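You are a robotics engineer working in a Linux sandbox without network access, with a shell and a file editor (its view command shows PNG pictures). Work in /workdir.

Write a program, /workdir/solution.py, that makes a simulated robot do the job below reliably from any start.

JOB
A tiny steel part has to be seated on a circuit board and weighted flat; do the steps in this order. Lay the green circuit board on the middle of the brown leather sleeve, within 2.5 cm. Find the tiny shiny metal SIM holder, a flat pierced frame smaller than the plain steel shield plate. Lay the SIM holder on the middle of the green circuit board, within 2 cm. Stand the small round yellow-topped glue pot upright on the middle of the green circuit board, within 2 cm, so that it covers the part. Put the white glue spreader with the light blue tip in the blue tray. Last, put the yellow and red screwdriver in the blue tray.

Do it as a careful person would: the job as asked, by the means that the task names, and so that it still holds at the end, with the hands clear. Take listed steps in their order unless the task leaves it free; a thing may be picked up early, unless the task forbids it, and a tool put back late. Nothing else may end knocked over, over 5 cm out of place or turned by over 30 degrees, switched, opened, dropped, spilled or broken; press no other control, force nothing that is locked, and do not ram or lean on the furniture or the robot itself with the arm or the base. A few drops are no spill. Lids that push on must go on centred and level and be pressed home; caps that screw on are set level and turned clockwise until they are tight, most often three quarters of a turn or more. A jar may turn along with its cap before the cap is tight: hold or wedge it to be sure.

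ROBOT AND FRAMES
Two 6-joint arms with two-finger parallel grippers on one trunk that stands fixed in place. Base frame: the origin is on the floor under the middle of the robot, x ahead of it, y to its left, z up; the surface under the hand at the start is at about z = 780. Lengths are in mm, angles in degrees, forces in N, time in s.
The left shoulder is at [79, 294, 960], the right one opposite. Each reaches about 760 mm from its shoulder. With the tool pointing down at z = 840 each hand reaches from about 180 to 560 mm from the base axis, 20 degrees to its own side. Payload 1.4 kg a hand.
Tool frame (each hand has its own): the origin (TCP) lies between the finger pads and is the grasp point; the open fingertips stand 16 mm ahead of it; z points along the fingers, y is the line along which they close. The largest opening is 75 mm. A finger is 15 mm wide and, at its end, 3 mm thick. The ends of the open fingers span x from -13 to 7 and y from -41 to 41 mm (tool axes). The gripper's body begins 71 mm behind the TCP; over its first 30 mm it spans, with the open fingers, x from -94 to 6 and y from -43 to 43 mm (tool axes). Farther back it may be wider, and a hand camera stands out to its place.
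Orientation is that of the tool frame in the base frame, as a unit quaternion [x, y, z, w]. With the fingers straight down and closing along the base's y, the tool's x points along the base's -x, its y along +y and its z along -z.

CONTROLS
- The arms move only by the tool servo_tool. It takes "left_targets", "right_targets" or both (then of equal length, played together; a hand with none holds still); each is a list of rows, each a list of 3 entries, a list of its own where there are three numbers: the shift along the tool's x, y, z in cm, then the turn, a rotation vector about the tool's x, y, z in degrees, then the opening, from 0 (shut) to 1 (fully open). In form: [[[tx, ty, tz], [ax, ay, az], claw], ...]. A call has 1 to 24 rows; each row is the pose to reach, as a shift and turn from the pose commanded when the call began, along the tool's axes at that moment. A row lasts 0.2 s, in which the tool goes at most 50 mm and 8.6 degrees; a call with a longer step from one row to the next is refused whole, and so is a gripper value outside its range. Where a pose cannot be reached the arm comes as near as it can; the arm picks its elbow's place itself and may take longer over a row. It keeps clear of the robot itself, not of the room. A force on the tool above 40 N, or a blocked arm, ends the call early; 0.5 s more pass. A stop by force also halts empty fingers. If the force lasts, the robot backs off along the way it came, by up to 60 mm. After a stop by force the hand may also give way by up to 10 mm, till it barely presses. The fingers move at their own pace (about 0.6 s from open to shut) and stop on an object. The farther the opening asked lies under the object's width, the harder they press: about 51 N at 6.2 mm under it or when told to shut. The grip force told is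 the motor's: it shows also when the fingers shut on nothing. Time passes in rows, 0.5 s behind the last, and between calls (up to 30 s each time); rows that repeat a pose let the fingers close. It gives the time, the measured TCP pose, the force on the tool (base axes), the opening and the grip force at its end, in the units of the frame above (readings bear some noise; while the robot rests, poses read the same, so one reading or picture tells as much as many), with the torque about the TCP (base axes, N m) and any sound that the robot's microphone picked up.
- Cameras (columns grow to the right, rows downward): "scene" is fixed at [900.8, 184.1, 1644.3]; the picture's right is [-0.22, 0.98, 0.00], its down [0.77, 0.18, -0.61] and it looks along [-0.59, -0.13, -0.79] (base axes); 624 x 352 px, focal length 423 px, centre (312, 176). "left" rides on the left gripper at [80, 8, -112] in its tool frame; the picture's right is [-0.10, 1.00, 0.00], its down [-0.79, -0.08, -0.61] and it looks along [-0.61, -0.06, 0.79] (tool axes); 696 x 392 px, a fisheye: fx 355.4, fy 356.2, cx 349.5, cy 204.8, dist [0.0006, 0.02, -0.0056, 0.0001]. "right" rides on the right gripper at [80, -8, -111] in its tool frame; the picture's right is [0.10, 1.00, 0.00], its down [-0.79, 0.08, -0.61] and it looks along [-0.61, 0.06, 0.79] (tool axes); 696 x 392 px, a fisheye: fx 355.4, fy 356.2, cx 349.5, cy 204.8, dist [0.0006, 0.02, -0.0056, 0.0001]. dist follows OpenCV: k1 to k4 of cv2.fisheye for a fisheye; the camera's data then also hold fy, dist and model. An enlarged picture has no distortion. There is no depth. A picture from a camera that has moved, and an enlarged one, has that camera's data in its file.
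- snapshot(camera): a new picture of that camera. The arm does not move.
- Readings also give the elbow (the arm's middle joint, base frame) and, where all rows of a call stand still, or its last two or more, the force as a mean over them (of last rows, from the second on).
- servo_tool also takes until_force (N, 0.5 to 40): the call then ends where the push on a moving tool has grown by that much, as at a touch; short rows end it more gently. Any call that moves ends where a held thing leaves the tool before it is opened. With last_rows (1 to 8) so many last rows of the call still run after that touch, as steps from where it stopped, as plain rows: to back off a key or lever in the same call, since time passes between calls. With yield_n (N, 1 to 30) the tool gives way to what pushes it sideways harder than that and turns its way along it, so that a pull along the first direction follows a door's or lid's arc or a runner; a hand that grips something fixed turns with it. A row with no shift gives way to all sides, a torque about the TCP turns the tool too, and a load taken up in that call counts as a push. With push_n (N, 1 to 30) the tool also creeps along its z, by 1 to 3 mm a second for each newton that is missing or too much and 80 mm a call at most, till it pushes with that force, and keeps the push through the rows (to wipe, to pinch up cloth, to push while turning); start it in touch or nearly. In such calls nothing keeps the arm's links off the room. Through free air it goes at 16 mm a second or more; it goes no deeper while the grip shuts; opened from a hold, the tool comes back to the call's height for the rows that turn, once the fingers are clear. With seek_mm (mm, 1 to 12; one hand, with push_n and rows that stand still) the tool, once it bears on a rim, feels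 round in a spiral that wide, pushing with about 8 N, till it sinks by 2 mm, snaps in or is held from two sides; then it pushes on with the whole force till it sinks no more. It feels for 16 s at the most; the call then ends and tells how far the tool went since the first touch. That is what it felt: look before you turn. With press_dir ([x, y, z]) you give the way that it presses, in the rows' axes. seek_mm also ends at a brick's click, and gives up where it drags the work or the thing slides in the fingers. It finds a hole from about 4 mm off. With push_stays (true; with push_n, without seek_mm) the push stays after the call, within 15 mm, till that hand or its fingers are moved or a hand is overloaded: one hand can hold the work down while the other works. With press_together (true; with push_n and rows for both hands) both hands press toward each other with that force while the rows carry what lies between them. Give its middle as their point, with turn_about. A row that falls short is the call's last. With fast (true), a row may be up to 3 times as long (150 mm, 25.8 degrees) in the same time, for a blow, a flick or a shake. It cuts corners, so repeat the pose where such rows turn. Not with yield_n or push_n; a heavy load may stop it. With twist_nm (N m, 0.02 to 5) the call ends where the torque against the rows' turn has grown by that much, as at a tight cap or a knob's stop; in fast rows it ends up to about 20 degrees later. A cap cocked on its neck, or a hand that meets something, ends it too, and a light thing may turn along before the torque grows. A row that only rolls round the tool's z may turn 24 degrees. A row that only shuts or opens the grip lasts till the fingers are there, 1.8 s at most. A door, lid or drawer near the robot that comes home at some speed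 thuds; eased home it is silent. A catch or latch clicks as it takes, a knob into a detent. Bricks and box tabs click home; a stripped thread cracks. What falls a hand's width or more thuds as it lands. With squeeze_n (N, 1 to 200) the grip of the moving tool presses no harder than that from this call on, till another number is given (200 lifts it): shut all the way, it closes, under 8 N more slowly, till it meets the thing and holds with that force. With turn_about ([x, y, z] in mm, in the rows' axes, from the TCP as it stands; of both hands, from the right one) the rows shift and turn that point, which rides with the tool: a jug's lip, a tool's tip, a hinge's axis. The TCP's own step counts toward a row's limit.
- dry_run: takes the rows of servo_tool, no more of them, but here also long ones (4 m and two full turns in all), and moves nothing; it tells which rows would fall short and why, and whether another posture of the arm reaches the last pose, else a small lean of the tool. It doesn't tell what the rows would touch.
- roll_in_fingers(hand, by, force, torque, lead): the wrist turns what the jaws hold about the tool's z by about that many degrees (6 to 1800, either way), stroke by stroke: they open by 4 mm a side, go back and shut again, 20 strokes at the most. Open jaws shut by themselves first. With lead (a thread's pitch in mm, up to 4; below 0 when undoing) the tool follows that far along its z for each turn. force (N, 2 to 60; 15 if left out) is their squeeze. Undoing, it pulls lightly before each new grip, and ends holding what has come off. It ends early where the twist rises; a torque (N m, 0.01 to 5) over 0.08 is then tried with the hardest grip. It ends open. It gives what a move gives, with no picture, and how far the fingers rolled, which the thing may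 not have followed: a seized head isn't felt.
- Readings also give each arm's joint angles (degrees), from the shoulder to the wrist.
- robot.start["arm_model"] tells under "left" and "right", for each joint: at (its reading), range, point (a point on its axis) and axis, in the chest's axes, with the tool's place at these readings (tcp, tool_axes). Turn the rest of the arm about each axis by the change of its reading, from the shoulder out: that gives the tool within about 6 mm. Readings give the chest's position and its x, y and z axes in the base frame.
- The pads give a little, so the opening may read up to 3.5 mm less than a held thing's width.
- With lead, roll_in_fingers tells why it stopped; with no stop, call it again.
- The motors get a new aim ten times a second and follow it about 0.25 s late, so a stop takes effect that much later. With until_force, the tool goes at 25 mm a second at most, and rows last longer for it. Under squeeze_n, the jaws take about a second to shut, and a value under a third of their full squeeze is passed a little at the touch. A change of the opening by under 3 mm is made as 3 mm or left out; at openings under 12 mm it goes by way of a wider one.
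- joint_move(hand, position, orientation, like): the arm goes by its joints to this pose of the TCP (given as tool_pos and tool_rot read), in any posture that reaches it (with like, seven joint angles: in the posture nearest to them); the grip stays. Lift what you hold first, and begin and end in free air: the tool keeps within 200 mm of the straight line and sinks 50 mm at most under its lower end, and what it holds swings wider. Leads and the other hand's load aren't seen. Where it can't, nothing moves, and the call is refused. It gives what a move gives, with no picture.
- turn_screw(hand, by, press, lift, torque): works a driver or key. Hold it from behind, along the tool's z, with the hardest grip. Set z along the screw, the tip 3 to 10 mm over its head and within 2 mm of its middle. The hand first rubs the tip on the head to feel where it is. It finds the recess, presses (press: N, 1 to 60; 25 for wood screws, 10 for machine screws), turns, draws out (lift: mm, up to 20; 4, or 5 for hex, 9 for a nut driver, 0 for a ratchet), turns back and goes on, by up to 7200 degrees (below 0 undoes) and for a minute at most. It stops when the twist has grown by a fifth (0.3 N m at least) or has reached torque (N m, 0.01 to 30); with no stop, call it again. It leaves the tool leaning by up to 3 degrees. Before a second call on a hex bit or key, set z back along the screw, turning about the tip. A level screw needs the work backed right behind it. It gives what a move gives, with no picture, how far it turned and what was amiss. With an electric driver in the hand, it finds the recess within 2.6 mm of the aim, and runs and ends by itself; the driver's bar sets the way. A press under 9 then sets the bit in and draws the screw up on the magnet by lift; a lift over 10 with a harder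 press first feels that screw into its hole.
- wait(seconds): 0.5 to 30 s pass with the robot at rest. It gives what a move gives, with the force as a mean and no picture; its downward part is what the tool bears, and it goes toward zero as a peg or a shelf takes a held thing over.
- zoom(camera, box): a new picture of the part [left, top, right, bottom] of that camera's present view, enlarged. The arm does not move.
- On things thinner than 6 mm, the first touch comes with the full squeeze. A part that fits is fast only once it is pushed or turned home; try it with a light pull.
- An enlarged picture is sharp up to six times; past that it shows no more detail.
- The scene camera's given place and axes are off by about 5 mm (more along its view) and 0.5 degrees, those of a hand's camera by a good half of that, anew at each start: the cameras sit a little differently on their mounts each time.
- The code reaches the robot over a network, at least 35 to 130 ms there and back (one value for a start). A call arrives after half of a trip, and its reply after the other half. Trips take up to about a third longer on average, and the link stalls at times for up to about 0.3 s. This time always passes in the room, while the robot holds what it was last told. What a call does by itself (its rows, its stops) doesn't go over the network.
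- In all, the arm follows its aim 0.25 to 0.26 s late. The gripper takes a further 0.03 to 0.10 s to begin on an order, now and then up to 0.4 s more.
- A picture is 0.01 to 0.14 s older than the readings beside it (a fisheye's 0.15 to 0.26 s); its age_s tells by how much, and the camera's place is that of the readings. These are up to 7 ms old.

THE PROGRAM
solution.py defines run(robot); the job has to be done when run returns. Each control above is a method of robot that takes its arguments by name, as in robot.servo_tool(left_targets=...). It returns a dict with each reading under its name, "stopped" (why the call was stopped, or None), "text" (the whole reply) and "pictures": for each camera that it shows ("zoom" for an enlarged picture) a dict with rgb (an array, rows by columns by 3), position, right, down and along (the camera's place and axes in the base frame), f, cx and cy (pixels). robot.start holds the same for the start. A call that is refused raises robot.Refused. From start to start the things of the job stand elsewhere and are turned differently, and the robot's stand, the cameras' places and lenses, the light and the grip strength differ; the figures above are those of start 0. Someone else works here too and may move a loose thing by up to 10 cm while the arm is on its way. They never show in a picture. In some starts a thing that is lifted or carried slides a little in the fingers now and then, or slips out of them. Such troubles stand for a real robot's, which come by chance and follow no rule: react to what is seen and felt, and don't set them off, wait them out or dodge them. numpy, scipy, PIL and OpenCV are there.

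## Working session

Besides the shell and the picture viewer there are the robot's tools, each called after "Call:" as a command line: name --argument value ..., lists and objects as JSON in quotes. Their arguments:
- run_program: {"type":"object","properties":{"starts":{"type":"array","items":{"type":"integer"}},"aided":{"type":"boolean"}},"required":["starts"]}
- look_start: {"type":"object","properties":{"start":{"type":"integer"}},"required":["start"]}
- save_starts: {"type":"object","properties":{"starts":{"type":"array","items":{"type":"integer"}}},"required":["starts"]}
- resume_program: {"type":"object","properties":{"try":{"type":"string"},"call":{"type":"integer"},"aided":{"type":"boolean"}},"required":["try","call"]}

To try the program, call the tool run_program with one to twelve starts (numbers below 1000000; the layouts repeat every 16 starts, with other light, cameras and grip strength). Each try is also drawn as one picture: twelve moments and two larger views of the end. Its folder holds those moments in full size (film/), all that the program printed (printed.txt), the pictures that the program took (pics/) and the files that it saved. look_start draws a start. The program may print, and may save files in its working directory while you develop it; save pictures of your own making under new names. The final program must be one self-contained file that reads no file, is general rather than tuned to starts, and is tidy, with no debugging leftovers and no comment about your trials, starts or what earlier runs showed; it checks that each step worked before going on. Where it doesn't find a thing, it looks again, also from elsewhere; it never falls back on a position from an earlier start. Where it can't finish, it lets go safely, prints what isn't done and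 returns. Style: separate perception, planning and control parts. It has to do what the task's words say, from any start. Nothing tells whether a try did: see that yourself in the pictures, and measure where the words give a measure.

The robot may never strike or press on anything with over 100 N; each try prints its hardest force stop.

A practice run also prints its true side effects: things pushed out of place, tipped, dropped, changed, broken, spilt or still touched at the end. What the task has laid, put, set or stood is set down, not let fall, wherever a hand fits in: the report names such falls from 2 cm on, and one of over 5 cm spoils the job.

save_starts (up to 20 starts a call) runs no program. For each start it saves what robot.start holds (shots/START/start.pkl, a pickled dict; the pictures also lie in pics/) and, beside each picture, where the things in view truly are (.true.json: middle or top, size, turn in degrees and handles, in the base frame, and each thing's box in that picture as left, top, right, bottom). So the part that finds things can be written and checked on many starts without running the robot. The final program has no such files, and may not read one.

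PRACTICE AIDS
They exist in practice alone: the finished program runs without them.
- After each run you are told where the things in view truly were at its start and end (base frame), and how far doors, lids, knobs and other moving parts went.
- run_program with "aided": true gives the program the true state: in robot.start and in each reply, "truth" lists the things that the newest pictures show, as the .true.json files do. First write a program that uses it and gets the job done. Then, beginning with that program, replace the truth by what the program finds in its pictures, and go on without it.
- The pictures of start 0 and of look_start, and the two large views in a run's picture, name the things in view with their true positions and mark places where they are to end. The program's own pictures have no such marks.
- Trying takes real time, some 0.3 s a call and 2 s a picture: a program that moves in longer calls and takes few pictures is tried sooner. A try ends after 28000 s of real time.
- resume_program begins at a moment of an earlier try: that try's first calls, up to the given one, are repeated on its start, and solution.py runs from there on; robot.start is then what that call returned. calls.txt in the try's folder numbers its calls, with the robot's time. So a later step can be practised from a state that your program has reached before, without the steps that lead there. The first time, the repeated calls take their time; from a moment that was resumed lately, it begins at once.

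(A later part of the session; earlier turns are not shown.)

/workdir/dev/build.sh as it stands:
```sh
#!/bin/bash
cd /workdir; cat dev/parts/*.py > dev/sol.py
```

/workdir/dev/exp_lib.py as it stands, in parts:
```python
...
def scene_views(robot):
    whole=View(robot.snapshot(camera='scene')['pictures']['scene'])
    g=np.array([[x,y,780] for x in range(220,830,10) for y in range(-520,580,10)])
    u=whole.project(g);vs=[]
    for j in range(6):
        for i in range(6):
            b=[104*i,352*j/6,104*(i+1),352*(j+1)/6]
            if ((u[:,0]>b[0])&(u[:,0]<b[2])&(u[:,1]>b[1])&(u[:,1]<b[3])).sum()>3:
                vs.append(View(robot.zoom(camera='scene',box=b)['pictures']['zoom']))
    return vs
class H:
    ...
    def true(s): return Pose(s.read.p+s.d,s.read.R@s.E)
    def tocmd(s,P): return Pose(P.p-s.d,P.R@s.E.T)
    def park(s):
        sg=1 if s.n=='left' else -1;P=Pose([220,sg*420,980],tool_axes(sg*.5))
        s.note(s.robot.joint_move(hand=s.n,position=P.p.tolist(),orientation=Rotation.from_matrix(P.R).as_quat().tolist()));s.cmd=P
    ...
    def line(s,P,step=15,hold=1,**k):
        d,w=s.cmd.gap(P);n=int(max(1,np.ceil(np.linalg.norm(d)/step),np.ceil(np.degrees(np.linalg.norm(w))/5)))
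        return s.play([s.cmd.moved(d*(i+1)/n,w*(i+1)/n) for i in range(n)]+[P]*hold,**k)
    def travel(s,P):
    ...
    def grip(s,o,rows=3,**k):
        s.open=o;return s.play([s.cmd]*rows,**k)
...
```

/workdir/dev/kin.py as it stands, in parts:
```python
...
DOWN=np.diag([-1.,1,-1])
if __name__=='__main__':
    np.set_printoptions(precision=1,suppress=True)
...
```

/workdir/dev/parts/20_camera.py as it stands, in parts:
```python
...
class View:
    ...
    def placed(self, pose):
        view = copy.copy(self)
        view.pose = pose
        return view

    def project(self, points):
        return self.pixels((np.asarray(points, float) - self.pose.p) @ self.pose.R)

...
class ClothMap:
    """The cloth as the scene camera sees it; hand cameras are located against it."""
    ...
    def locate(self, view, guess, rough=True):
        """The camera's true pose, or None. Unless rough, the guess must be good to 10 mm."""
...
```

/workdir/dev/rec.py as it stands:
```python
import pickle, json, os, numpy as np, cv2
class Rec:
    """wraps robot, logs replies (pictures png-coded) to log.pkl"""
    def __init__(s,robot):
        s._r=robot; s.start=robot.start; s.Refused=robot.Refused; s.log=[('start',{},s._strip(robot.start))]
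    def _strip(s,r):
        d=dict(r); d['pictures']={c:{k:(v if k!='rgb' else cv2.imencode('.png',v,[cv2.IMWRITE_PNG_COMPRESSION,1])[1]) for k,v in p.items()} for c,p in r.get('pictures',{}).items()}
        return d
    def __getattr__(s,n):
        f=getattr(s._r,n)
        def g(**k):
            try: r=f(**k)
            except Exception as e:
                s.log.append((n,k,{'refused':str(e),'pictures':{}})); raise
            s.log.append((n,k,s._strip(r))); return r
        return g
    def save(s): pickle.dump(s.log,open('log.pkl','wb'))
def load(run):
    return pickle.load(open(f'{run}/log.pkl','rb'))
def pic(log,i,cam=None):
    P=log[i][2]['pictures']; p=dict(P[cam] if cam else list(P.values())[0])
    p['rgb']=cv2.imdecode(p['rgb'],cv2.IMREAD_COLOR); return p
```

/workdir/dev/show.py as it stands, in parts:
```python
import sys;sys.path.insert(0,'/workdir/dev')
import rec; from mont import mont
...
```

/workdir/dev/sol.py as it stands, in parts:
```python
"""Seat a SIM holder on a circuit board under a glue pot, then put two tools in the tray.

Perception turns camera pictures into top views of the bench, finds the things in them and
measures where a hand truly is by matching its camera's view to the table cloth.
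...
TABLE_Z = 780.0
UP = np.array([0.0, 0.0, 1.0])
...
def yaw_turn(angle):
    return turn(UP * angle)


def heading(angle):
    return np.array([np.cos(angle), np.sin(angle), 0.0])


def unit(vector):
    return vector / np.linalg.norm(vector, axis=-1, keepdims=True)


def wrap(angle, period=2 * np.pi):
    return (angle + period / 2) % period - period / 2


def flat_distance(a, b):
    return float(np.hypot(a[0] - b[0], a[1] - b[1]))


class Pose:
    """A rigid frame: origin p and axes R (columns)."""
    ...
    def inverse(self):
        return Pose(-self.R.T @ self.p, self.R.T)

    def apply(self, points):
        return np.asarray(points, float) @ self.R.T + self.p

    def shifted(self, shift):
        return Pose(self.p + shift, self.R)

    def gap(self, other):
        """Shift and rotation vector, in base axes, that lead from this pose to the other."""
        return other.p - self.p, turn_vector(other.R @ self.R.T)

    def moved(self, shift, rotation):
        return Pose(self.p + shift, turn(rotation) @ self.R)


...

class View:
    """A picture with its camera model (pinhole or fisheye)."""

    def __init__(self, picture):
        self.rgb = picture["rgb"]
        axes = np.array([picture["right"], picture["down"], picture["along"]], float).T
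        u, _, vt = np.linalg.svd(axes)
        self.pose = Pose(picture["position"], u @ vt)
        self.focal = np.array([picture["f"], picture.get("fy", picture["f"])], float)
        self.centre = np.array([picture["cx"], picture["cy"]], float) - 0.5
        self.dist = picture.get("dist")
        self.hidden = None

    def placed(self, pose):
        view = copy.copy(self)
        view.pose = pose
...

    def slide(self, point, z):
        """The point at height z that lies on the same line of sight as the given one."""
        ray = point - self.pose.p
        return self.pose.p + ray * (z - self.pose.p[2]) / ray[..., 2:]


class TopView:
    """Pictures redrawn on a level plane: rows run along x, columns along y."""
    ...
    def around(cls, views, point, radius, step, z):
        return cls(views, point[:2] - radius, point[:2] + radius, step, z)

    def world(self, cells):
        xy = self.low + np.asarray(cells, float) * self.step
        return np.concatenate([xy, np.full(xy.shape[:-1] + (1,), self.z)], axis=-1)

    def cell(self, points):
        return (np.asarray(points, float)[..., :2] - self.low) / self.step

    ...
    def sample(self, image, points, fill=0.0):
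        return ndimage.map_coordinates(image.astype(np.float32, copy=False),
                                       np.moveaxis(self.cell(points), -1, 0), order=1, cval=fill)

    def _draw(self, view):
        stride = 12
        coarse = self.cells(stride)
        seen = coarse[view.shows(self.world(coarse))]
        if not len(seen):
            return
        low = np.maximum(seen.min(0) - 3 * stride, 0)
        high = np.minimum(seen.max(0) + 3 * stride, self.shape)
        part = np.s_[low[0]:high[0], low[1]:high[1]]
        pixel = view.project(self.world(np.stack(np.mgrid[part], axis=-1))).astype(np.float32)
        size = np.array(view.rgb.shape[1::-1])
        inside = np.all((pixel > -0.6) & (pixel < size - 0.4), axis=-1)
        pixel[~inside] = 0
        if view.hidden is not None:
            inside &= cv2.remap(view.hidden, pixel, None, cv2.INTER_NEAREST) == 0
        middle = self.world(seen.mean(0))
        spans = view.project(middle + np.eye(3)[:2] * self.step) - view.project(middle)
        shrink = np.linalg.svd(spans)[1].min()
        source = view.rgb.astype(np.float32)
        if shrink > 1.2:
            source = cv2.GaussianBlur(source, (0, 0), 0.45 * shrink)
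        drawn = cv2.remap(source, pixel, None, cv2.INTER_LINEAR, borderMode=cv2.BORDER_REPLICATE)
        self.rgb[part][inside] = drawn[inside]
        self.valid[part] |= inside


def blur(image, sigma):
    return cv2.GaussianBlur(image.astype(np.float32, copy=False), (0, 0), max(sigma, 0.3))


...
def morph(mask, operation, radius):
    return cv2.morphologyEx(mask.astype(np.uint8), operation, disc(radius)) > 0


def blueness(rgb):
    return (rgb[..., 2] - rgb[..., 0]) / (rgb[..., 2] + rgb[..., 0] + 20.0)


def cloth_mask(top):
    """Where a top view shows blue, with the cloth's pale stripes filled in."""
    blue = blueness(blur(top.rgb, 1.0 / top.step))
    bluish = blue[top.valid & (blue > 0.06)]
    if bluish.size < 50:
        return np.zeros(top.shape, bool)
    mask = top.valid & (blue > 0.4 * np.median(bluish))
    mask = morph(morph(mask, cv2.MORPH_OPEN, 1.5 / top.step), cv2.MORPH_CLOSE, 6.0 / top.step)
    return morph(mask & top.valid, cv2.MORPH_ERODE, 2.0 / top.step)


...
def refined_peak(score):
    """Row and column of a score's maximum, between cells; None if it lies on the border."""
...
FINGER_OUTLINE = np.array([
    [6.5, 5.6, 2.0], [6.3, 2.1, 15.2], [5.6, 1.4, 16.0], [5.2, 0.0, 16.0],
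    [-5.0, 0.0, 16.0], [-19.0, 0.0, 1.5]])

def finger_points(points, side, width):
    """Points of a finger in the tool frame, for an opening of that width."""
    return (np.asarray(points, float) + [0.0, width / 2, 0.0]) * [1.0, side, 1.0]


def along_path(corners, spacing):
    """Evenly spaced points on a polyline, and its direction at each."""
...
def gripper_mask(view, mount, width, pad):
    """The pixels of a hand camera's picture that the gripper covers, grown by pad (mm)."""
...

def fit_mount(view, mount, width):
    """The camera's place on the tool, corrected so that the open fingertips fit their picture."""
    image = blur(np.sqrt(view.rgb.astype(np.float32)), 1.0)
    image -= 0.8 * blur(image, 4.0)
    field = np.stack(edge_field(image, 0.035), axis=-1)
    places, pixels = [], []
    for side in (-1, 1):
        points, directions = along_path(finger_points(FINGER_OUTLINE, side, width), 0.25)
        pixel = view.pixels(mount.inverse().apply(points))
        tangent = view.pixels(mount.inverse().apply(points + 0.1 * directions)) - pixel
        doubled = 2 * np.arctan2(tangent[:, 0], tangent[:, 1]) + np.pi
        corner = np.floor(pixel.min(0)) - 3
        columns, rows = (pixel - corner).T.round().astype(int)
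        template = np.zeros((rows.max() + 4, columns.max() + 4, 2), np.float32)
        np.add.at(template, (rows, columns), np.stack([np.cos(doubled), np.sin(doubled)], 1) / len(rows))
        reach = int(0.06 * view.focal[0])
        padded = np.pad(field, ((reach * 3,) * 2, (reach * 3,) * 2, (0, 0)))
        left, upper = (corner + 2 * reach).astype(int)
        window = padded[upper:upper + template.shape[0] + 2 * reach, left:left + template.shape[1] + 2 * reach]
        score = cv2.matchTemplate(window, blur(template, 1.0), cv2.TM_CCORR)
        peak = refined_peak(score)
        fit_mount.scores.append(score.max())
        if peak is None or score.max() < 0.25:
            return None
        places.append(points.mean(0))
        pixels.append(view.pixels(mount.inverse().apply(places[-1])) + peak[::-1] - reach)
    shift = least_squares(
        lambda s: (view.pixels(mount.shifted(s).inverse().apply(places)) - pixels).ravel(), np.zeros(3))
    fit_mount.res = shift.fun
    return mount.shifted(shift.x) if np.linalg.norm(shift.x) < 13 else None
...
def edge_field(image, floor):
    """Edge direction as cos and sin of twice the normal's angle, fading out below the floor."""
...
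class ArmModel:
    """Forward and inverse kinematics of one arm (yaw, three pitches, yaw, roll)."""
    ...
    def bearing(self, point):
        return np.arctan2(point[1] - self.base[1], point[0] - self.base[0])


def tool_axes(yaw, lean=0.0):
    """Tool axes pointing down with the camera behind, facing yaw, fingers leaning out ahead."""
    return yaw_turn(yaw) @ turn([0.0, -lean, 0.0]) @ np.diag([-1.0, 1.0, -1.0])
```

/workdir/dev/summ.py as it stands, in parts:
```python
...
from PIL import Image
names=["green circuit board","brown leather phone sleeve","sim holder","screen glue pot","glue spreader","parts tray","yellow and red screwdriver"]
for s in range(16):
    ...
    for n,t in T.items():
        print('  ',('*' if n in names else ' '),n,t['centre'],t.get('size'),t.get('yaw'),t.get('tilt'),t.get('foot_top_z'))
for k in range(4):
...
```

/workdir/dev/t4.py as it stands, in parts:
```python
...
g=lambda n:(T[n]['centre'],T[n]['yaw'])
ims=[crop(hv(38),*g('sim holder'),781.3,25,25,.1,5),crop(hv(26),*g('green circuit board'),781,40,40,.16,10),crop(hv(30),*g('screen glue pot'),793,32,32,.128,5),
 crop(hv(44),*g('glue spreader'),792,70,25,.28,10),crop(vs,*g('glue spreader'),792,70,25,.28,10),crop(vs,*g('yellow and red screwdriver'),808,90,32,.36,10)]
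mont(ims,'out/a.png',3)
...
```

```bash
cd /workdir; python3 - <<'E'
import re
p='dev/parts/30_gripper.py';s=open(p).read()
s=s.replace("""    [6.5, 5.6, 2.0], [6.3, 2.1, 15.2], [5.6, 1.4, 16.0], [5.2, 0.0, 16.0],
    [-5.0, 0.0, 16.0], [-19.0, 0.0, 1.5]])""","""    [6.5, 4.65, 2.0], [6.3, 2.3, 15.2], [6.0, 1.95, 16.0], [5.2, 0.0, 16.0],
    [-5.1, 0.0, 16.0], [-17.3, -0.15, 1.5]])
OUTLINE_WEIGHTS = np.array([1.0, 0.3, 0.7, 0.8, 0.8]) / 3.6""")
i=s.index('def fit_mount')
s=s[:i]+'''def edge_field(rgb, floor):
    """Sharp edges as complex numbers: twice the normal's angle, fading out below the floor."""
    image = blur(np.sqrt(rgb.astype(np.float32)), 0.8)
    image -= 0.8 * blur(image, 3.0)
    slope = cv2.Sobel(image, cv2.CV_32F, 0, 1) / 8 + 1j * cv2.Sobel(image, cv2.CV_32F, 1, 0) / 8
    edges = np.mean(slope * slope, axis=-1) / (np.mean(np.abs(slope) ** 2, axis=-1) + floor ** 2)
    return blur(np.dstack([edges.real, edges.imag]), 0.8)


def fit_mount(view, mount, width):
    """The camera's place on the tool, corrected so that the open fingertips fit their picture."""
    reach = int(0.06 * view.focal[0])
    field = np.pad(edge_field(view.rgb, 0.1), ((3 * reach,) * 2, (3 * reach,) * 2, (0, 0)))
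    places, pixels = [], []
    for side in (-1, 1):
        outline = finger_points(FINGER_OUTLINE, side, width)
        corners = view.pixels(mount.inverse().apply(outline))[:, ::-1]
        origin = np.floor(corners.min(0)).astype(int) - 3
        template = np.zeros((*(np.ceil(corners.max(0)).astype(int) - origin + 4), 2), np.float32)
        for (a, b), weight in zip(itertools.pairwise(corners - origin), OUTLINE_WEIGHTS):
            cells = np.round(a + (b - a) * np.linspace(0.08, 0.92, 60)[:, None]).astype(int)
            edge = -complex(*unit(b - a)) ** 2 * weight / len(cells)
            np.add.at(template, tuple(cells.T), (edge.real, edge.imag))
        low = origin + 2 * reach
        high = low + template.shape[:2] + 2 * reach
        score = cv2.matchTemplate(field[low[0]:high[0], low[1]:high[1]], blur(template, 0.7), cv2.TM_CCORR)
        peak = refined_peak(score)
        if peak is None or score.max() < 0.3:
            return None
        places.append(outline[2])
        pixels.append((corners[2] + peak - reach)[::-1])
    fit = least_squares(
        lambda s: (view.pixels(mount.shifted(s).inverse().apply(places)) - pixels).ravel(), np.zeros(3))
    return mount.shifted(fit.x) if np.linalg.norm(fit.x) < 15 and np.abs(fit.fun).max() < 9 else None

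'''
open(p,'w').write(s)
p='dev/parts/20_camera.py';s=open(p).read()
s=s.replace("""        self.hidden = None

""","""        self.hidden = None
        self.gains = np.ones(3, np.float32)

""")
s=s.replace("source = view.rgb.astype(np.float32)","source = view.rgb * view.gains")
s=s.replace("""        return ndimage.map_coordinates(image.astype(np.float32, copy=False),
                                       np.moveaxis(self.cell(points), -1, 0), order=1, cval=fill)
""","""        return ndimage.map_coordinates(image.astype(np.float32, copy=False),
                                       np.moveaxis(self.cell(points), -1, 0), order=1, cval=fill)
""")
s=s.replace('''    def slide(self, point, z):
        """The point at height z that lies on the same line of sight as the given one."""
        ray = point - self.pose.p
        return self.pose.p + ray * (z - self.pose.p[2]) / ray[..., 2:]

''','''
def slide(points, eye, z):
    """The points at height z that lie on the same lines of sight as the given ones."""
    rays = points - eye
    return eye + rays * (z - eye[2]) / rays[..., 2:]

''')
s=s.replace('''def cloth_mask(top):''','''def colour_gains(rgb):
    """Channel gains that undo light and colour cast, judged by the blue cloth in a picture."""
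    pixels = rgb.reshape(-1, 3).astype(np.float32)
    blue = blueness(pixels)
    cloth = pixels[blue > max(0.06, 0.45 * np.percentile(blue, 92))]
    if len(cloth) < 0.02 * len(pixels):
        return None
    return (CLOTH_COLOUR / np.median(cloth, axis=0)).astype(np.float32)


def cloth_mask(top):''')
s=s.replace('class View:','CLOTH_COLOUR = np.array([68.0, 98.0, 140.0])\n\n\nclass View:')
open(p,'w').write(s)
E
cat > dev/parts/40_things.py <<'E'

# ======================================================================================
# Perception: finding the things
# ======================================================================================

def soft(value, low, high):
    """-1 at or below low, +1 at or above high."""
    return np.clip(2 * (value - low) / (high - low) - 1, -1, 1)


def roughness(top):
    """Typical slope of the picture's brightness: high on the plaid, low on plain surfaces."""
    level = np.log(blur(top.rgb.mean(-1), 1.5 / top.step) + 15.0)
    slope = np.hypot(*np.gradient(level)) / top.step
    return ndimage.median_filter(slope, size=max(3, int(18 / top.step) | 1))


def cue(top, name):
    """How much each cell of a top view looks like the named surface, from -1 to 1."""
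    r, g, b = np.moveaxis(blur(top.rgb, 0.5), -1, 0)
    light = (r + g + b) / 3
    blue = (b - r) / (b + r + 20)
    looks = {
        "not blue": lambda: [soft(-blue, -0.22, -0.08)],
        "green": lambda: [soft((g - np.maximum(r, b)) / (g + 20), -0.04, 0.12)],
        "yellow": lambda: [soft((g - b) / (g + 20), 0.1, 0.3), soft(g / (r + 10), 0.4, 0.6),
                           soft(r / (g + 10), 0.8, 0.95)],
        "red": lambda: [soft((r - np.maximum(g, b)) / (r + 20), 0.25, 0.45)],
        "brown": lambda: [soft(-blue, -0.06, 0.08), soft(-light, -150, -100)],
        "dark": lambda: [soft(-light, -130, -80), soft(-blue, -0.25, -0.12)],
        "white": lambda: [soft(-blue, -0.16, -0.05), soft(light, 70, 130)],
        "pale blue": lambda: [soft(blue, 0.05, 0.18), soft(g, 70, 120)],
        "plain blue": lambda: [soft(blue, 0.1, 0.22), soft(-roughness(top), -0.016, -0.006)],
    }
    return np.min(looks[name](), axis=0).astype(np.float32) * top.valid


def box(x0, x1, y0, y1, z=0.0):
    return [[x0, y0, z], [x1, y0, z], [x1, y1, z], [x0, y1, z], [x0, y0, z]]


def circle(radius, z=0.0):
    return [radius * heading(a) + UP * z for a in np.linspace(0, 2 * np.pi, 25)]


def filled(x0, x1, y0, y1, spacing):
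    return [[[x0, y, 0.0], [x1, y, 0.0]] for y in np.linspace(y0, y1, int((y1 - y0) / spacing) + 1)]


class Shape:
    """What a thing looks like from above: lines in its own frame along which a cue should hold.

    Its x runs along its length. It is matched on the plane that lies `level` above its foot,
    first on cells of `step`; `period` is the turn after which it looks the same.
    """

    def __init__(self, name, size, level, step, period, accept, lines):
        self.name, self.size, self.level = name, np.array(size, float), level
        self.step, self.period, self.accept = step, period, accept
        self.probes = []
        total = sum(abs(weight) for _, weight, _ in lines)
        for look, weight, paths in lines:
            points, directions = map(np.vstack, zip(*(along_path(p, 0.7 * step) for p in paths)))
            normals = -(directions[:, 0] + 1j * directions[:, 1]) ** 2
            self.probes.append((look, points, weight / total / len(points), normals))
        self.radius = max(np.linalg.norm(points[:, :2], axis=1).max() for _, points, _, _ in self.probes)

    def layers(self, top):
        layers = {look: cue(top, look)[..., None] for look in {p[0] for p in self.probes} - {"edge"}}
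        layers["edge"] = edge_field(top.rgb, 0.2) * morph(top.valid, cv2.MORPH_ERODE, 3)[..., None]
        return layers

    def laid(self, top, centre, yaw):
        """For each probe: its cue, its points on the top view's plane, and their weights."""
        for look, points, weight, normals in self.probes:
            spots = slide(points @ yaw_turn(yaw).T + centre, top.eye, top.z)
            edges = weight * normals * np.exp(2j * yaw)
            weights = np.stack([edges.real, edges.imag], 1) if look == "edge" else np.full((len(spots), 1), weight)
            yield look, spots, weights


SIM_FRAME = [box(-15, 16, -7.1, 7.1), [[4.7, -7, 0], [4.7, 7, 0]], [[-16, -8, 0], [-16, 8, 0]],
             *filled(-14, -7, -5, 5, 2.5)]
SIM_EDGES = [box(-17, 17, -8, 8), box(-5.7, 3.2, -6.2, 6.2), box(6.3, 15.3, -6.2, 6.2)]
SIM_HOLES = filled(-4.2, 1.8, -4.5, 4.5, 2) + filled(7.8, 13.8, -4.5, 4.5, 2)
BOARD_CANS = [box(-26.5, -4.2, -14.7, 15.9, 1), box(0, 16, 2.7, 16.8, 1)]

SLEEVE = Shape("sleeve", (150, 78, 5), 4.5, 3.0, np.pi, 0.5, [
    ("brown", 3, filled(-69, 69, -33, 33, 11) + [box(-71, 71, -35, 35)]),
    ("brown", -2, [box(-82, 82, -46, 46)]), ("edge", 1.5, [box(-75, 75, -39, 39)])])
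BOARD = Shape("circuit board", (58, 38, 3), 1.0, 1.5, 2 * np.pi, 0.4, [
    ("green", 2, [box(-27.8, 27.8, -17, 18), [[-2, -16, 0], [-2, 16, 0]], *filled(-1, 26, -15, 0, 5)]),
    ("green", -1, [box(-33, 33, -23, 23)]), ("green", -0.7, filled(-23, -8, -11, 12, 5) + filled(3, 13, 6, 14, 4)),
    ("edge", 2, [box(-29, 29, -19, 19)]), ("edge", 1, BOARD_CANS)])
SIM = Shape("SIM holder", (34, 16, 2), 1.0, 0.7, 2 * np.pi, 0.3, [
    ("not blue", 1.2, SIM_FRAME), ("not blue", -0.6, SIM_HOLES),
    ("not blue", -0.6, [box(-20, 20, -10.5, 10.5)]), ("edge", 4, SIM_EDGES)])
POT = Shape("glue pot", (42, 42, 13), 12.5, 1.5, 0.0, 0.55, [
    ("yellow", 2, [circle(6), circle(12), circle(16.5)]), ("yellow", -2, [circle(21), circle(24)]),
    ("dark", 0.7, [circle(20)]), ("edge", 1.5, [circle(18.6), circle(21.1)])])
SPREADER = Shape("glue spreader", (108, 18, 13), 9.0, 1.5, 2 * np.pi, 0.5, [
    ("white", 3, filled(-51, 32, -3.5, 3.5, 3.5)), ("pale blue", 1, filled(40, 50, -5, 5, 5)),
    ("white", -0.6, filled(40, 50, -5, 5, 5)), ("white", -1.6, [box(-62, 42, -13, 13)]),
    ("edge", 1.2, [box(-54, 36, -6, 6), box(36, 54, -9.5, 9.5)])])
SCREWDRIVER = Shape("screwdriver", (148, 21, 21), 10.5, 1.5, 2 * np.pi, 0.5, [
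    ("yellow", 2, filled(-12, 26, -7.5, 7.5, 2.5)), ("red", 2, filled(41, 68, -8, 8, 2.5)),
    ("yellow", -1, [box(-22, 48, -14, 14)]), ("red", -1, [box(20, 82, -14, 14)]),
    ("edge", 0.8, [[[-12, y, 0], [66, y, 0]] for y in (-10.7, 10.7)])])
TRAY = Shape("tray", (200, 260, 40), 40.0, 3.0, np.pi, 0.3, [
    ("plain blue", 2, [box(-85, 85, -115, 115), box(-65, 65, -95, 95), box(-80, 80, -110, 110, -37)]),
    ("edge", 2, [box(-99, 99, -129, 129)]), ("edge", 1, [box(-96, 96, -126, 126, -40)])])


@dataclass
class Thing:
    """A thing as found: its middle on the matching plane, its turn, and where it was seen from."""
    shape: Shape
    centre: np.ndarray
    yaw: float
    score: float = 0.0
    eye: np.ndarray = field(default_factory=lambda: UP * 1e6)

    @property
    def foot(self):
        return self.centre[2] - self.shape.level

    @property
    def pose(self):
        return Pose(self.centre, yaw_turn(self.yaw))

    def distance(self, points):
        """Level distance of points from its outline; negative inside."""
        local = self.pose.inverse().apply(points)[..., :2]
        if self.shape.period == 0:
            return np.linalg.norm(local, axis=-1) - self.shape.size[0] / 2
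        beyond = np.abs(local) - self.shape.size[:2] / 2
        return np.linalg.norm(np.maximum(beyond, 0), axis=-1) + np.minimum(beyond.max(-1), 0)


def find(shape, views, low, high, foot=TABLE_Z, yaws=None):
    """The best match of a shape with its middle between low and high, or None."""
    low, high = np.array(low[:2], float), np.array(high[:2], float)
    margin = shape.radius + 3 * shape.step + (70 if shape is TRAY else 4)
    top = TopView(views, low - margin, high + margin, shape.step, foot + shape.level)
    if not top.valid.any():
        return None
    guesses = coarse_matches(shape, top, int(margin / shape.step) - 1, yaws)
    best = max((refine(guess, views) for guess in guesses), key=lambda thing: thing.score, default=None)
    find.last = best
    return best if best and best.score > shape.accept else None


def coarse_matches(shape, top, half, yaws):
    layers = shape.layers(top)
    names = sorted(layers)
    stack = np.dstack([layers[name] for name in names])
    first = dict(zip(names, np.cumsum([0] + [layers[name].shape[2] for name in names])))
    middle = top.world(np.array(top.shape) / 2)
    count = max(1, int(shape.period * shape.radius / (2.6 * shape.step)))
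    turns = np.arange(count) * shape.period / count
    if yaws is not None and count > 1:
        turns = turns[np.abs(wrap(turns - yaws[0], shape.period)) <= yaws[1] + shape.period / count]
    best = best_turn = None
    for yaw in turns:
        template = np.zeros((2 * half + 1, 2 * half + 1, stack.shape[2]), np.float32)
        for look, spots, weights in shape.laid(top, middle, yaw):
            cells = np.clip(np.round((spots - middle)[:, :2] / top.step).astype(int) + half, 0, 2 * half)
            np.add.at(template[..., first[look]:first[look] + weights.shape[1]], tuple(cells.T), weights)
        score = cv2.matchTemplate(stack, template, cv2.TM_CCORR)
        if best is None:
            best, best_turn = score, np.full(score.shape, yaw)
        best_turn[score > best] = yaw
        best = np.maximum(best, score)
    peaks = np.argwhere(best == ndimage.maximum_filter(best, size=max(3, int(0.5 * shape.radius / top.step))))
    peaks = sorted(peaks, key=lambda cell: -best[tuple(cell)])[:4]
    return [Thing(shape, top.world(cell + half), best_turn[tuple(cell)]) for cell in peaks
            if best[tuple(cell)] > 0.6 * best.max() > 0]


def refine(thing, views):
    """Climb to the best fit nearby, on finer cells."""
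    shape = thing.shape
    top = TopView.around(views, thing.centre, 1.5 * shape.radius + 8, shape.step / 2.2, thing.centre[2])
    layers = shape.layers(top)
    shifts = np.array(list(itertools.product((0, -1, 1), (0, -1, 1), (0,))), float)
    centre, yaw, score = thing.centre, thing.yaw, 0.0
    for stride in shape.step * np.array([1, 1, 1, 0.5, 0.5, 0.5, 0.25, 0.25, 0.12, 0.12]):
        turns = yaw + np.array([0, -1, 1] if shape.period else [0]) * 1.3 * stride / shape.radius
        scores = np.zeros((len(turns), len(shifts)))
        for row, angle in zip(scores, turns):
            for look, spots, weights in shape.laid(top, centre, angle):
                for k in range(weights.shape[1]):
                    row += top.sample(layers[look][..., k], spots + stride * shifts[:, None]) @ weights[:, k]
        i, j = np.unravel_index(np.argmax(scores), scores.shape)
        centre, yaw, score = centre + stride * shifts[j], turns[i], scores[i, j]
    return Thing(shape, centre, wrap(yaw), float(score), top.eye)

E
dev/build.sh; cat > dev/evalfind.py <<'E'
import sys,pickle,json,time,glob;sys.path.insert(0,'/workdir/dev')
from sol import *; import rec, sol
np.set_printoptions(precision=1,suppress=True,linewidth=200)
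NAMES={'brown leather phone sleeve':SLEEVE,'green circuit board':BOARD,'sim holder':SIM,'screen glue pot':POT,'glue spreader':SPREADER,'yellow and red screwdriver':SCREWDRIVER,'parts tray':TRAY}
def truth(s):
    T={}
    for c in('scene','left','right'):
        for t in json.load(open(f'/workdir/shots/{s%16}/pics/000_{c}.true.json'))['things']:
            if 'centre' in t and t['name'] in NAMES:T[t['name']]=t
    return T
def ev(tag,views,T,only=None):
    out=tag
    for n,sh in NAMES.items():
        if only and sh.name[:3] not in only.split(',') and sh.name.split()[-1][:3] not in only.split(','):continue
        t=T[n];cand=[]
        orig=sol.refine
        def rf(a,b):
            r=orig(a,b);cand.append(r);return r
        sol.refine=rf;t0=time.time()
        sol.find(sh,views,(200,-480),(800,560),t['foot_top_z'][0]);sol.refine=orig
        good=[c for c in cand if flat_distance(c.centre,t['centre'])<25];bad=[c.score for c in cand if flat_distance(c.centre,t['centre'])>=25]
        if good:
            g=max(good,key=lambda c:c.score);dy=np.degrees(wrap(g.yaw-np.radians(t['yaw']+(90 if sh is SIM else 0)),sh.period or 1e-9))
            out+=' |%s %.2f/%.2f %3.0f %3.0f %3.0f'%(sh.name.split()[-1][:3],g.score,max(bad,default=0),*(g.centre[:2]-t['centre'][:2]),dy)+('!' if g.score<max(bad+[sh.accept]) else '')
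        else: out+=' |%s MISS/%.2f!'%(sh.name.split()[-1][:3],max(bad,default=0))
    print(out,flush=True)
def mosaic(run):
    log=rec.load(run);vs=[];g=None
    for i,l in enumerate(log):
        if l[0]=='snapshot' and l[1]['camera']=='scene' and g is None: g=colour_gains(rec.pic(log,i)['rgb'])
        elif l[0]=='zoom' and l[1]['camera']=='scene': v=View(rec.pic(log,i));v.gains=g;vs.append(v)
        elif vs: break
    return vs
if __name__=='__main__':
    only=sys.argv[1] if sys.argv[1]!='all' else None
    for a in sys.argv[2:]:
        if a.isdigit():
            v=View(pickle.load(open(f'/workdir/shots/{a}/start.pkl','rb'))['pictures']['scene']);v.gains=colour_gains(v.rgb);ev('%4s'%a,[v],truth(int(a)),only)
        else: s=int(a.split('start')[-1]);ev('%4d'%s,mosaic(a),truth(s),only)
E
time python3 dev/evalfind.py all runs/004_start* runs/006_start6; python3 - <<'E'
import sys;sys.path.insert(0,'/workdir/dev')
from sol import *;import pickle
print(np.array([CLOTH_COLOUR/colour_gains(pickle.load(open(f'/workdir/shots/{s}/start.pkl','rb'))['pictures'][c]['rgb']) for s in range(16) for c in ('scene','left')]).mean(0))
E
```

```text
  10 |sle 0.95/0.73  -7  -2   0 |boa 0.74/0.39  -9   0   0 |hol 0.77/0.00  -7  -1   0 |pot 0.93/0.00 -10   2  -0 |spr 0.93/0.90  -9   2   1 |scr 0.97/0.00  -8   1   0 |tra 0.31/0.00  -7   1   0
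   4 |sle 0.94/0.00  -1  -5  -0 |boa 0.75/0.49  -2  -6  -0 |hol 0.67/0.00  -1  -8   0 |pot 0.95/0.00  -3  -9   0 |spr 0.93/0.71  -3 -14  -1 |scr 0.94/0.00   3 -15  -2 |tra 0.32/0.00  -3 -11   0
   7 |sle 0.94/0.00  10  -5  -0 |boa 0.45/0.39   8  -2  -1 |hol 0.84/0.00   8  -1   0 |pot 0.92/0.00   6  -2   0 |spr 0.91/0.68   6   1  -0 |scr 0.97/0.00   6   2   1 |tra 0.32/0.00   7  -1  -0
   6 |sle 0.93/0.59   5   4  -0 |boa 0.62/0.40   1  -3   0 |hol 0.69/0.00   3   2  -1 |pot 0.95/0.00   3  -0  -0 |spr 0.87/0.66   0   1  -1 |scr 0.92/0.00  -1   0  -1 |tra 0.22/0.00   3  11  -2!
[ 67.81250021  94.62500016 124.18750086]
real	1m34.965s
user	1m34.636s
sys	0m0.476s
```

```bash
cd /workdir; sed -i 's/CLOTH_COLOUR = np.array(\[68.0, 98.0, 140.0\])/CLOTH_COLOUR = np.array([68.0, 97.0, 134.0])/' dev/parts/20_camera.py; dev/build.sh
cat >> dev/exp_lib.py <<'E'
class H2(H):
    def calib(s):
        v=View(s.robot.zoom(camera=s.n,box=[220,90,480,290])['pictures']['zoom']);m=s.read.inverse()@v.pose
        s.mount=fit_mount(v,m,s.w);print('mount',s.mount.p-m.p)
    def look(s,M,tag=None):
        v=View(s.robot.snapshot(camera=s.n)['pictures'][s.n]);g=colour_gains(v.rgb);v.gains=s.gains=g
        v.hidden=gripper_mask(v,s.mount,s.w,1.5)
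        P=M.locate(v,s.true()@s.mount,rough=not s.known)
        if P is None: print('NOLOC');return
        T=P@s.mount.inverse();s.d=T.p-s.read.p;s.E=s.read.R.T@T.R;s.known=True
        h=s.w/2+1;tips=T.apply([[x,y,16] for y in (-h,h) for x in(-5.5,5.5)]);s.tipz=tips[:,2].reshape(2,2).min(1)-780
        if tag: print(tag,'lag',s.cmd.gap(s.read)[0],'true',T.p,'tipz',s.tipz,'F',s.F,'w',s.w,s.gf)
        s.view=v.placed(P);return s.view
    def see(s,shape,c,r,foot=780):
        u=s.view.project(c);half=(r+shape.radius)*355/np.linalg.norm(c-s.view.pose.p)
        b=[max(0,u[0]-half),max(0,u[1]-half),min(696,u[0]+half),min(392,u[1]+half)]
        z=s.robot.zoom(camera=s.n,box=b);v=View(z['pictures']['zoom']).placed(s.view.pose);v.gains=s.gains;v.hidden=gripper_mask(v,s.mount,s.w,.4)
        s.truth={t['name']:t for t in z.get('truth',[]) if 'centre' in t}
        return find(shape,[v],c[:2]-r,c[:2]+r,foot)
    def settle(s,M,G,n=2):
        for _ in range(n):
            d,w=s.true().gap(G);s.line(s.cmd.moved(d,w));s.look(M)
E
cat > solution.py <<'E'
import sys; sys.path.insert(0,'/workdir/dev')
from exp_lib import *
from rec import Rec
def run(robot):
    robot=Rec(robot)
    try: go(robot)
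    finally: robot.save()
def go(robot):
    T={t['name']:t for t in robot.start['truth'] if 'centre' in t}
    L,R=H2(robot,'left'),H2(robot,'right');L.park();R.park()
    vs=scene_views(robot);M=ClothMap(vs);L.calib()
    for nm,sh,trials in (('sim holder',SIM,[(0,8,8),(0,20,8),(0,8,16),(1,8,8),(0,3,8)]),('green circuit board',BOARD,[(0,10,8),(0,25,8)])):
        c=np.array(T[nm]['centre'])
        L.line(L.cmd.shifted([0,0,max(0,850-L.cmd.p[2])]))
        L.travel(L.tocmd(Pose([c[0],c[1],880],tool_axes(L.model.bearing(c)))));L.look(M);L.grip(1);t=L.see(sh,c,70)
        for lengthwise,sq,press in trials:
            print('=====',nm,lengthwise,sq,press,t.centre,round(t.score,2))
            az=L.model.bearing(t.centre);yaw=az+wrap(t.yaw+lengthwise*np.pi/2-az,np.pi)
            op=(sh.size[1-lengthwise]+18)/75;L.open=op
            G=Pose([*t.centre[:2],796],tool_axes(yaw))
            L.travel(L.tocmd(G.shifted([0,0,25])));L.look(M);L.settle(M,G.shifted([0,0,14]),2)
            t=L.see(sh,t.centre,15);G=Pose([*t.centre[:2],796],tool_axes(yaw));d,w=L.true().gap(G)
            d[2]=L.tocmd(G).p[2]-press-L.cmd.p[2]
            L.line(L.cmd.moved(d,w),step=4,hold=2);L.look(M,'down');print('  off',G.inverse().apply(L.true().p))
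            L.grip(0,10,squeeze_n=sq);L.look(M,'shut');L.see(sh,t.centre,15)
            L.line(L.cmd.shifted([0,0,45.]),step=3);L.look(M,'lift');h=L.see(sh,t.centre+[0,0,L.tipz.min()],15,780+L.tipz.min())
            x=L.truth.get(nm);print('  truth',x and (x['centre'],x['yaw'],x['tilt']),'seen',h and (L.true().inverse().apply(h.centre),round(h.score,2)))
            if L.w>5:
                L.line(L.cmd.shifted([0,0,-42.]),step=4);L.look(M,'back')
            L.grip(op,5)
            L.line(L.cmd.shifted([0,0,50.]));L.look(M);t=L.see(sh,t.centre,40)
E
```

```text
(no output)
```

Call:
run_program --starts '[0]' --aided true

```text
start 0: the program ran to its end; ended at 196 s after 179 calls; force stops 0; side effects: none; picture: runs/007_start0/film.png
truly, at the start (base frame, mm): green circuit board middle [354.0, 314.0, 781.0], turned -65.0 degrees; brown leather phone sleeve middle [433.0, 126.0, 782.0], turned 107.0 degrees; sim holder middle [406.0, 11.0, 781.0], turned 30.0 degrees; screen glue pot middle [362.0, 404.0, 786.0], turned -6.0 degrees; glue spreader middle [292.0, 6.0, 786.0], turned 168.0 degrees; parts tray top [370.0, -270.0, 783.0], turned 0.0 degrees; yellow and red screwdriver middle [638.0, 7.0, 808.0], turned -75.0 degrees; black circuit board middle [370.0, -200.0, 785.0], turned 5.0 degrees; cell tester middle [555.0, 265.0, 794.0], turned -90.0 degrees; parts tray middle [370.0, -270.0, 800.0], turned 0.0 degrees; cell tester slider middle [573.0, 293.0, 807.0], slid to -0.0 (shut 0.0, open 4.0); white corner bracket middle [545.0, 64.0, 781.0], turned -90.0 degrees; heating plate dial middle [536.0, 373.0, 811.0], turned to 0.0 degrees (shut 0.0, open 270.0); phone battery middle [596.0, 126.0, 786.0], turned -125.0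 degrees; spare phone battery middle [370.0, -320.0, 786.0], turned 2.0 degrees; steel shield plate middle [617.0, 156.0, 780.0], turned -90.0 degrees
truly, at the end (base frame, mm): green circuit board middle [361.0, 313.0, 781.0], turned -66.0 degrees; brown leather phone sleeve middle [439.0, 220.0, 782.0], turned 107.0 degrees; sim holder middle [397.0, 3.0, 781.0], turned 30.0 degrees; screen glue pot middle [362.0, 404.0, 786.0], turned -6.0 degrees; glue spreader middle [292.0, 6.0, 786.0], turned 168.0 degrees; parts tray top [370.0, -270.0, 783.0], turned 0.0 degrees; yellow and red screwdriver middle [638.0, 7.0, 808.0], turned -75.0 degrees; heating plate dial middle [536.0, 373.0, 811.0], turned to 0.0 degrees (shut 0.0, open 270.0); cell tester middle [555.0, 265.0, 794.0], turned -90.0 degrees; cell tester slider middle [573.0, 293.0, 807.0], slid to -0.0 (shut 0.0, open 4.0); spare phone battery middle [370.0, -320.0, 786.0], turned 2.0 degrees; triple-a cell middle [628.0, 265.0, 789.0], turned -90.0 degrees; heating plate middle [610.0, 435.0, 815.0], turned -90.0 degrees; parts tray middle [370.0, -270.0, 800.0], turned 0.0 degrees; triple-a cell middle [645.0, 265.0, 789.0], turned -90.0 degrees; cell dish middle [645.0, 265.0, 787.0], turned -90.0 degrees
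truly, parts that move: cell tester slider slides from 0 (shut) to 4 (open) mm: -0 at the start, -0 to -0 on the way, -0 at the end; heating plate dial turns from 0 (shut) to 270 (open) degrees: 0 at the start, 0 to 0 on the way, 0 at the end; charger start key slides from 0 (shut) to 2 (open) mm: -0 at the start, -0 to -0 on the way, -0 at the end; tweezers upper leg turns from 0 (shut) to 3 (open) degrees: -0 at the start, -0 to -0 on the way, -0 at the end; remote volume up key slides from 0 (shut) to 1 (open) mm: -0 at the start, -0 to -0 on the way, -0 at the end; remote back key slides from 0 (shut) to 1 (open) mm: -0 at the start, -0 to -0 on the way, -0 at the end; remote list key slides from 0 (shut) to 1 (open) mm: -0 at the start, -0 to -0 on the way, -0 at the end; remote number zero key slides from 0 (shut) to 1 (open) mm: -0 at the start, -0 to -0 on the way, -0 at the end
8  12.2 814.4] tipz [18.4 18.1] F [ 0.8 -0.5 -2.5] w 15.7 5.5
  truth ([392.0, 13.0, 797.0], 30.0, 2) seen (array([ 2.3, -0.1, 15.4]), 0.58)
back lag [ 0.2 -3.8 15. ] true [393.7   7.7 798.2] tipz [2.3 2.2] F [ 1.3 -1.4  5. ] w 15.7 5.7
===== sim holder 1 8 8 [392.6   8.7 781. ] 0.71
down lag [ 2.7 -1.5  9.6] true [395.9   6.7 798. ] tipz [2.2 1.7] F [ 4.1 -3.1  3.8] w 51.5 0.4
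  off [-1.7 -3.6 -2. ]
shut lag [ 1.6 -1.   9.6] true [394.9   7.  797.9] tipz [2.  1.7] F [ 2.7 -2.2  4. ] w 33.6 8.7
STOPPED stopped in row 9 (left hand): the held thing left the tool; the commanded pose is now the measured one
lift lag [0. 0. 0.] true [391.2   9.4 807.5] tipz [11.4 11.6] F [-2.6  2.7 -0.2] w 14.3 0.1
  truth ([393.0, 10.0, 781.0], 31.0, 0) seen (array([ 8.4,  2.3, 15.2]), 0.42)
back lag [ 2.  -1.5 32.4] true [393.3   8.  799. ] tipz [3. 3.] F [ 1.3 -0.4 11.1] w 0.0 3.0
===== sim holder 0 3 8 [391.5   2.2 781. ] 0.63
down lag [ 1.7 -3.  10. ] true [393.7   0.6 798.4] tipz [2.4 2.3] F [ 3.5 -3.9  3.8] w 35.6 0.0
  off [-2.3  1.2 -2.4]
shut lag [ 0.9 -2.3  9.7] true [392.8   1.6 798.3] tipz [2.3 2.2] F [-1.1  0.   2.2] w 15.4 6.5
lift lag [-2.5  1.7 -8.7] true [389.4   5.5 824. ] tipz [28.  27.7] F [ 0.  -0.8 -1.4] w 15.4 6.7
  truth ([393.0, 7.0, 807.0], 30.0, 2) seen (array([ 2.8,  0.1, 15.4]), 0.51)
back lag [ 1.4 -2.1  7.7] true [393.5   1.7 799. ] tipz [3.1 2.9] F [-0.5  0.4  1.2] w 15.4 6.8
===== green circuit board 0 10 8 [352.8 317.8 781. ] 0.81
down lag [-0.5  1.1 10. ] true [352.7 319.  798. ] tipz [2.2 1.8] F [-3.5 -0.6  8.4] w 57.1 0.1
  off [ 1.1  1.5 -2. ]
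shut lag [-0.3  1.  10. ] true [352.9 318.9 798. ] tipz [2.1 1.9] F [-3.2 -1.1  8.1] w 37.5 6.7
lift lag [-2.4  1.2 -4.4] true [351.2 319.1 828.7] tipz [32.9 32.4] F [ 2.   0.3 -2.3] w 37.5 6.5
  truth ([353.0, 314.0, 812.0], -66.0, 0) seen (array([-0.2, -0.7, 15.3]), 0.64)
back lag [2.8 0.5 7. ] true [356.3 318.7 798.3] tipz [2.2 2.4] F [0.8 0.  4.4] w 37.5 6.7
===== green circuit board 0 25 8 [356.9 317.6 781. ] 0.81
down lag [-0.4  2.  10. ] true [357.1 317.6 798. ] tipz [2.2 1.8] F [-3.8  1.9  6.8] w 55.7 0.7
  off [-0.1  0.2 -2. ]
shut lag [-1.3  1.8  9.9] true [355.9 316.4 798.1] tipz [2.1 1.9] F [-2.   0.7  6.7] w 37.0 24.7
lift lag [-3.8  1.6 -5.3] true [353.7 316.7 827.5] tipz [31.7 31.2] F [-0.2  0.  -1.8] w 37.0 24.4
  truth ([355.0, 313.0, 811.0], -66.0, 0) seen (array([ 1.3, -0.7, 15.4]), 0.64)
back lag [2.  0.8 7.1] true [359.2 316.1 798.3] tipz [2.2 2.4] F [-0.3  0.8  4. ] w 37.0 24.8
```

```bash
cd /workdir; cat runs/007_start0/printed.txt | cut -c1-170 | head -40
```

```text
mount [-1.4  3.4  1.2]
===== sim holder 0 8 8 [401.1  12.3 781. ] 0.61
down lag [ 3.2 -0.1  9.9] true [403.2   9.8 798.5] tipz [2.3 2.5] F [-1.1  1.8  2.9] w 34.2 0.1
  off [-3.1  1.  -2.5]
shut lag [ 0.8 -1.4  9.7] true [400.6   8.2 798.2] tipz [2.2 2.1] F [ 3.5 -1.7  4.2] w 15.4 9.0
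STOPPED stopped in row 8 (left hand): the held thing left the tool; the commanded pose is now the measured one
lift lag [0. 0. 0.] true [399.6   9.5 809. ] tipz [13. 13.] F [-0.7 -0.2  1. ] w 0.0 14.4
  truth ([402.0, 11.0, 781.0], 31.0, 0) seen (array([ 9.9,  0.3, 15. ]), 0.43)
===== sim holder 0 20 8 [396.7  11.9 781. ] 0.68
down lag [ 2.8 -0.7 10.1] true [399.4   8.8 798.6] tipz [2.3 2.7] F [ 0.3 -0.6  3.6] w 33.9 0.0
  off [-4.   1.  -2.6]
shut lag [ 0.7 -1.4 10. ] true [396.8   7.4 798.4] tipz [2.3 2.3] F [-3.1  3.1  3.1] w 15.1 18.7
STOPPED stopped in row 5 (left hand): the held thing left the tool; the commanded pose is now the measured one
lift lag [0. 0. 0.] true [395.1   9.6 801.2] tipz [5.2 5.1] F [-3.2  3.3 -0.3] w 0.0 0.0
  truth ([399.0, 11.0, 781.0], 30.0, 0) seen (array([ 4.7,  0.5, 15. ]), 0.44)
===== sim holder 0 8 16 [394.1  11.4 781. ] 0.68
down lag [ 0.5 -2.4 18. ] true [394.9  10.1 798.4] tipz [2.3 2.4] F [ 0.7 -0.9  6.6] w 33.9 0.0
  off [-1.3  0.2 -2.4]
shut lag [-1.1 -3.  17.8] true [392.3   8.5 798.2] tipz [2.3 2.1] F [-3.3  2.5  5.8] w 15.7 5.4
lift lag [-4.9  0.9 -9.6] true [388.8  12.2 814.4] tipz [18.4 18.1] F [ 0.8 -0.5 -2.5] w 15.7 5.5
  truth ([392.0, 13.0, 797.0], 30.0, 2) seen (array([ 2.3, -0.1, 15.4]), 0.58)
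back lag [ 0.2 -3.8 15. ] true [393.7   7.7 798.2] tipz [2.3 2.2] F [ 1.3 -1.4  5. ] w 15.7 5.7
===== sim holder 1 8 8 [392.6   8.7 781. ] 0.71
down lag [ 2.7 -1.5  9.6] true [395.9   6.7 798. ] tipz [2.2 1.7] F [ 4.1 -3.1  3.8] w 51.5 0.4
  off [-1.7 -3.6 -2. ]
shut lag [ 1.6 -1.   9.6] true [394.9   7.  797.9] tipz [2.  1.7] F [ 2.7 -2.2  4. ] w 33.6 8.7
STOPPED stopped in row 9 (left hand): the held thing left the tool; the commanded pose is now the measured one
lift lag [0. 0. 0.] true [391.2   9.4 807.5] tipz [11.4 11.6] F [-2.6  2.7 -0.2] w 14.3 0.1
  truth ([393.0, 10.0, 781.0], 31.0, 0) seen (array([ 8.4,  2.3, 15.2]), 0.42)
back lag [ 2.  -1.5 32.4] true [393.3   8.  799. ] tipz [3. 3.] F [ 1.3 -0.4 11.1] w 0.0 3.0
===== sim holder 0 3 8 [391.5   2.2 781. ] 0.63
down lag [ 1.7 -3.  10. ] true [393.7   0.6 798.4] tipz [2.4 2.3] F [ 3.5 -3.9  3.8] w 35.6 0.0
  off [-2.3  1.2 -2.4]
shut lag [ 0.9 -2.3  9.7] true [392.8   1.6 798.3] tipz [2.3 2.2] F [-1.1  0.   2.2] w 15.4 6.5
lift lag [-2.5  1.7 -8.7] true [389.4   5.5 824. ] tipz [28.  27.7] F [ 0.  -0.8 -1.4] w 15.4 6.7
  truth ([393.0, 7.0, 807.0], 30.0, 2) seen (array([ 2.8,  0.1, 15.4]), 0.51)
back lag [ 1.4 -2.1  7.7] true [393.5   1.7 799. ] tipz [3.1 2.9] F [-0.5  0.4  1.2] w 15.4 6.8
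===== green circuit board 0 10 8 [352.8 317.8 781. ] 0.81
down lag [-0.5  1.1 10. ] true [352.7 319.  798. ] tipz [2.2 1.8] F [-3.5 -0.6  8.4] w 57.1 0.1
  off [ 1.1  1.5 -2. ]
```

```bash
cd /workdir
cat > solution.py <<'E'
import sys; sys.path.insert(0,'/workdir/dev')
from exp_lib import *
from rec import Rec
import exp_lib, builtins
def run(robot):
    robot=Rec(robot)
    try: go(robot)
    finally: robot.save()
def go(robot):
    T={t['name']:t for t in robot.start['truth'] if 'centre' in t}
    L,R=H2(robot,'left'),H2(robot,'right');L.park();R.park()
    vs=scene_views(robot);M=ClothMap(vs);L.calib();exp_lib.print=lambda *a:None
    nm,sh='sim holder',SIM
    trials=[(1,8,0,0),(3,8,0,0),(5,8,0,0),(1,18,0,0),(3,18,0,0),(5,18,0,0),(8,18,0,0),(3,30,0,0),(3,12,-5,0),(3,12,6,0),(3,12,-16,0),(8,12,-16,0),(3,12,0,12),(3,12,0,25),(1,12,0,25),(3,12,0,-12)]
    c=np.array(T[nm]['centre']);home=c.copy()
    L.travel(L.tocmd(Pose([c[0],c[1],880],tool_axes(L.model.bearing(c)))));L.look(M);t=L.see(sh,c,70)
    for sq,press,along,lean in trials:
        if t is None: print('lost');return
        az=L.model.bearing(t.centre);yaw=az+wrap(t.yaw-az,np.pi);Rm=tool_axes(yaw,np.radians(lean))
        op=36/75;L.open=op
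        def goal(t):
            p=t.pose.apply([along,0,0]);p[2]=780;return Pose(p-Rm@[5.5*np.sign(lean),0,16],Rm)
        G=goal(t)
        L.travel(L.tocmd(G.shifted([0,0,25])));L.look(M);L.settle(M,G.shifted([0,0,12]),2)
        t=L.see(sh,t.centre,15) or t;G=goal(t);d,w=L.true().gap(G)
        d[2]=L.tocmd(G).p[2]-press-L.cmd.p[2]
        L.line(L.cmd.moved(d,w),step=4,hold=2);L.look(M);o='tipz %s off %s'%(L.tipz,t.pose.inverse().apply(L.true().apply([5.5*np.sign(lean),0,16]))[:2])
        L.grip(0,10,squeeze_n=sq);o+=' shut w%.1f f%.1f'%(L.w,L.gf)
        ok=L.line(L.cmd.shifted([0,0,press+26.]),step=3);o+=' lift %s w%.1f f%.1f'%(ok,L.w,L.gf)
        if ok:
            P=L.cmd;ok=L.line(P.shifted([-30,60,0]),step=15) and L.line(P,step=15);o+=' carry %s w%.1f f%.1f'%(ok,L.w,L.gf)
            L.look(M);L.see(sh,t.centre,15);x=L.truth.get(nm);o+=' z %s tilt %s tip %.1f'%(x and x['centre'][2],x and x['tilt'],L.tipz.min())
        if ok: L.line(L.cmd.shifted([0,0,-32.]),step=4)
        print((sq,press,along,lean),o)
        L.grip(op,5)
        L.line(L.cmd.shifted([0,0,55.]));L.look(M);t=L.see(sh,t.centre,50)
E
```

```text
(no output)
```

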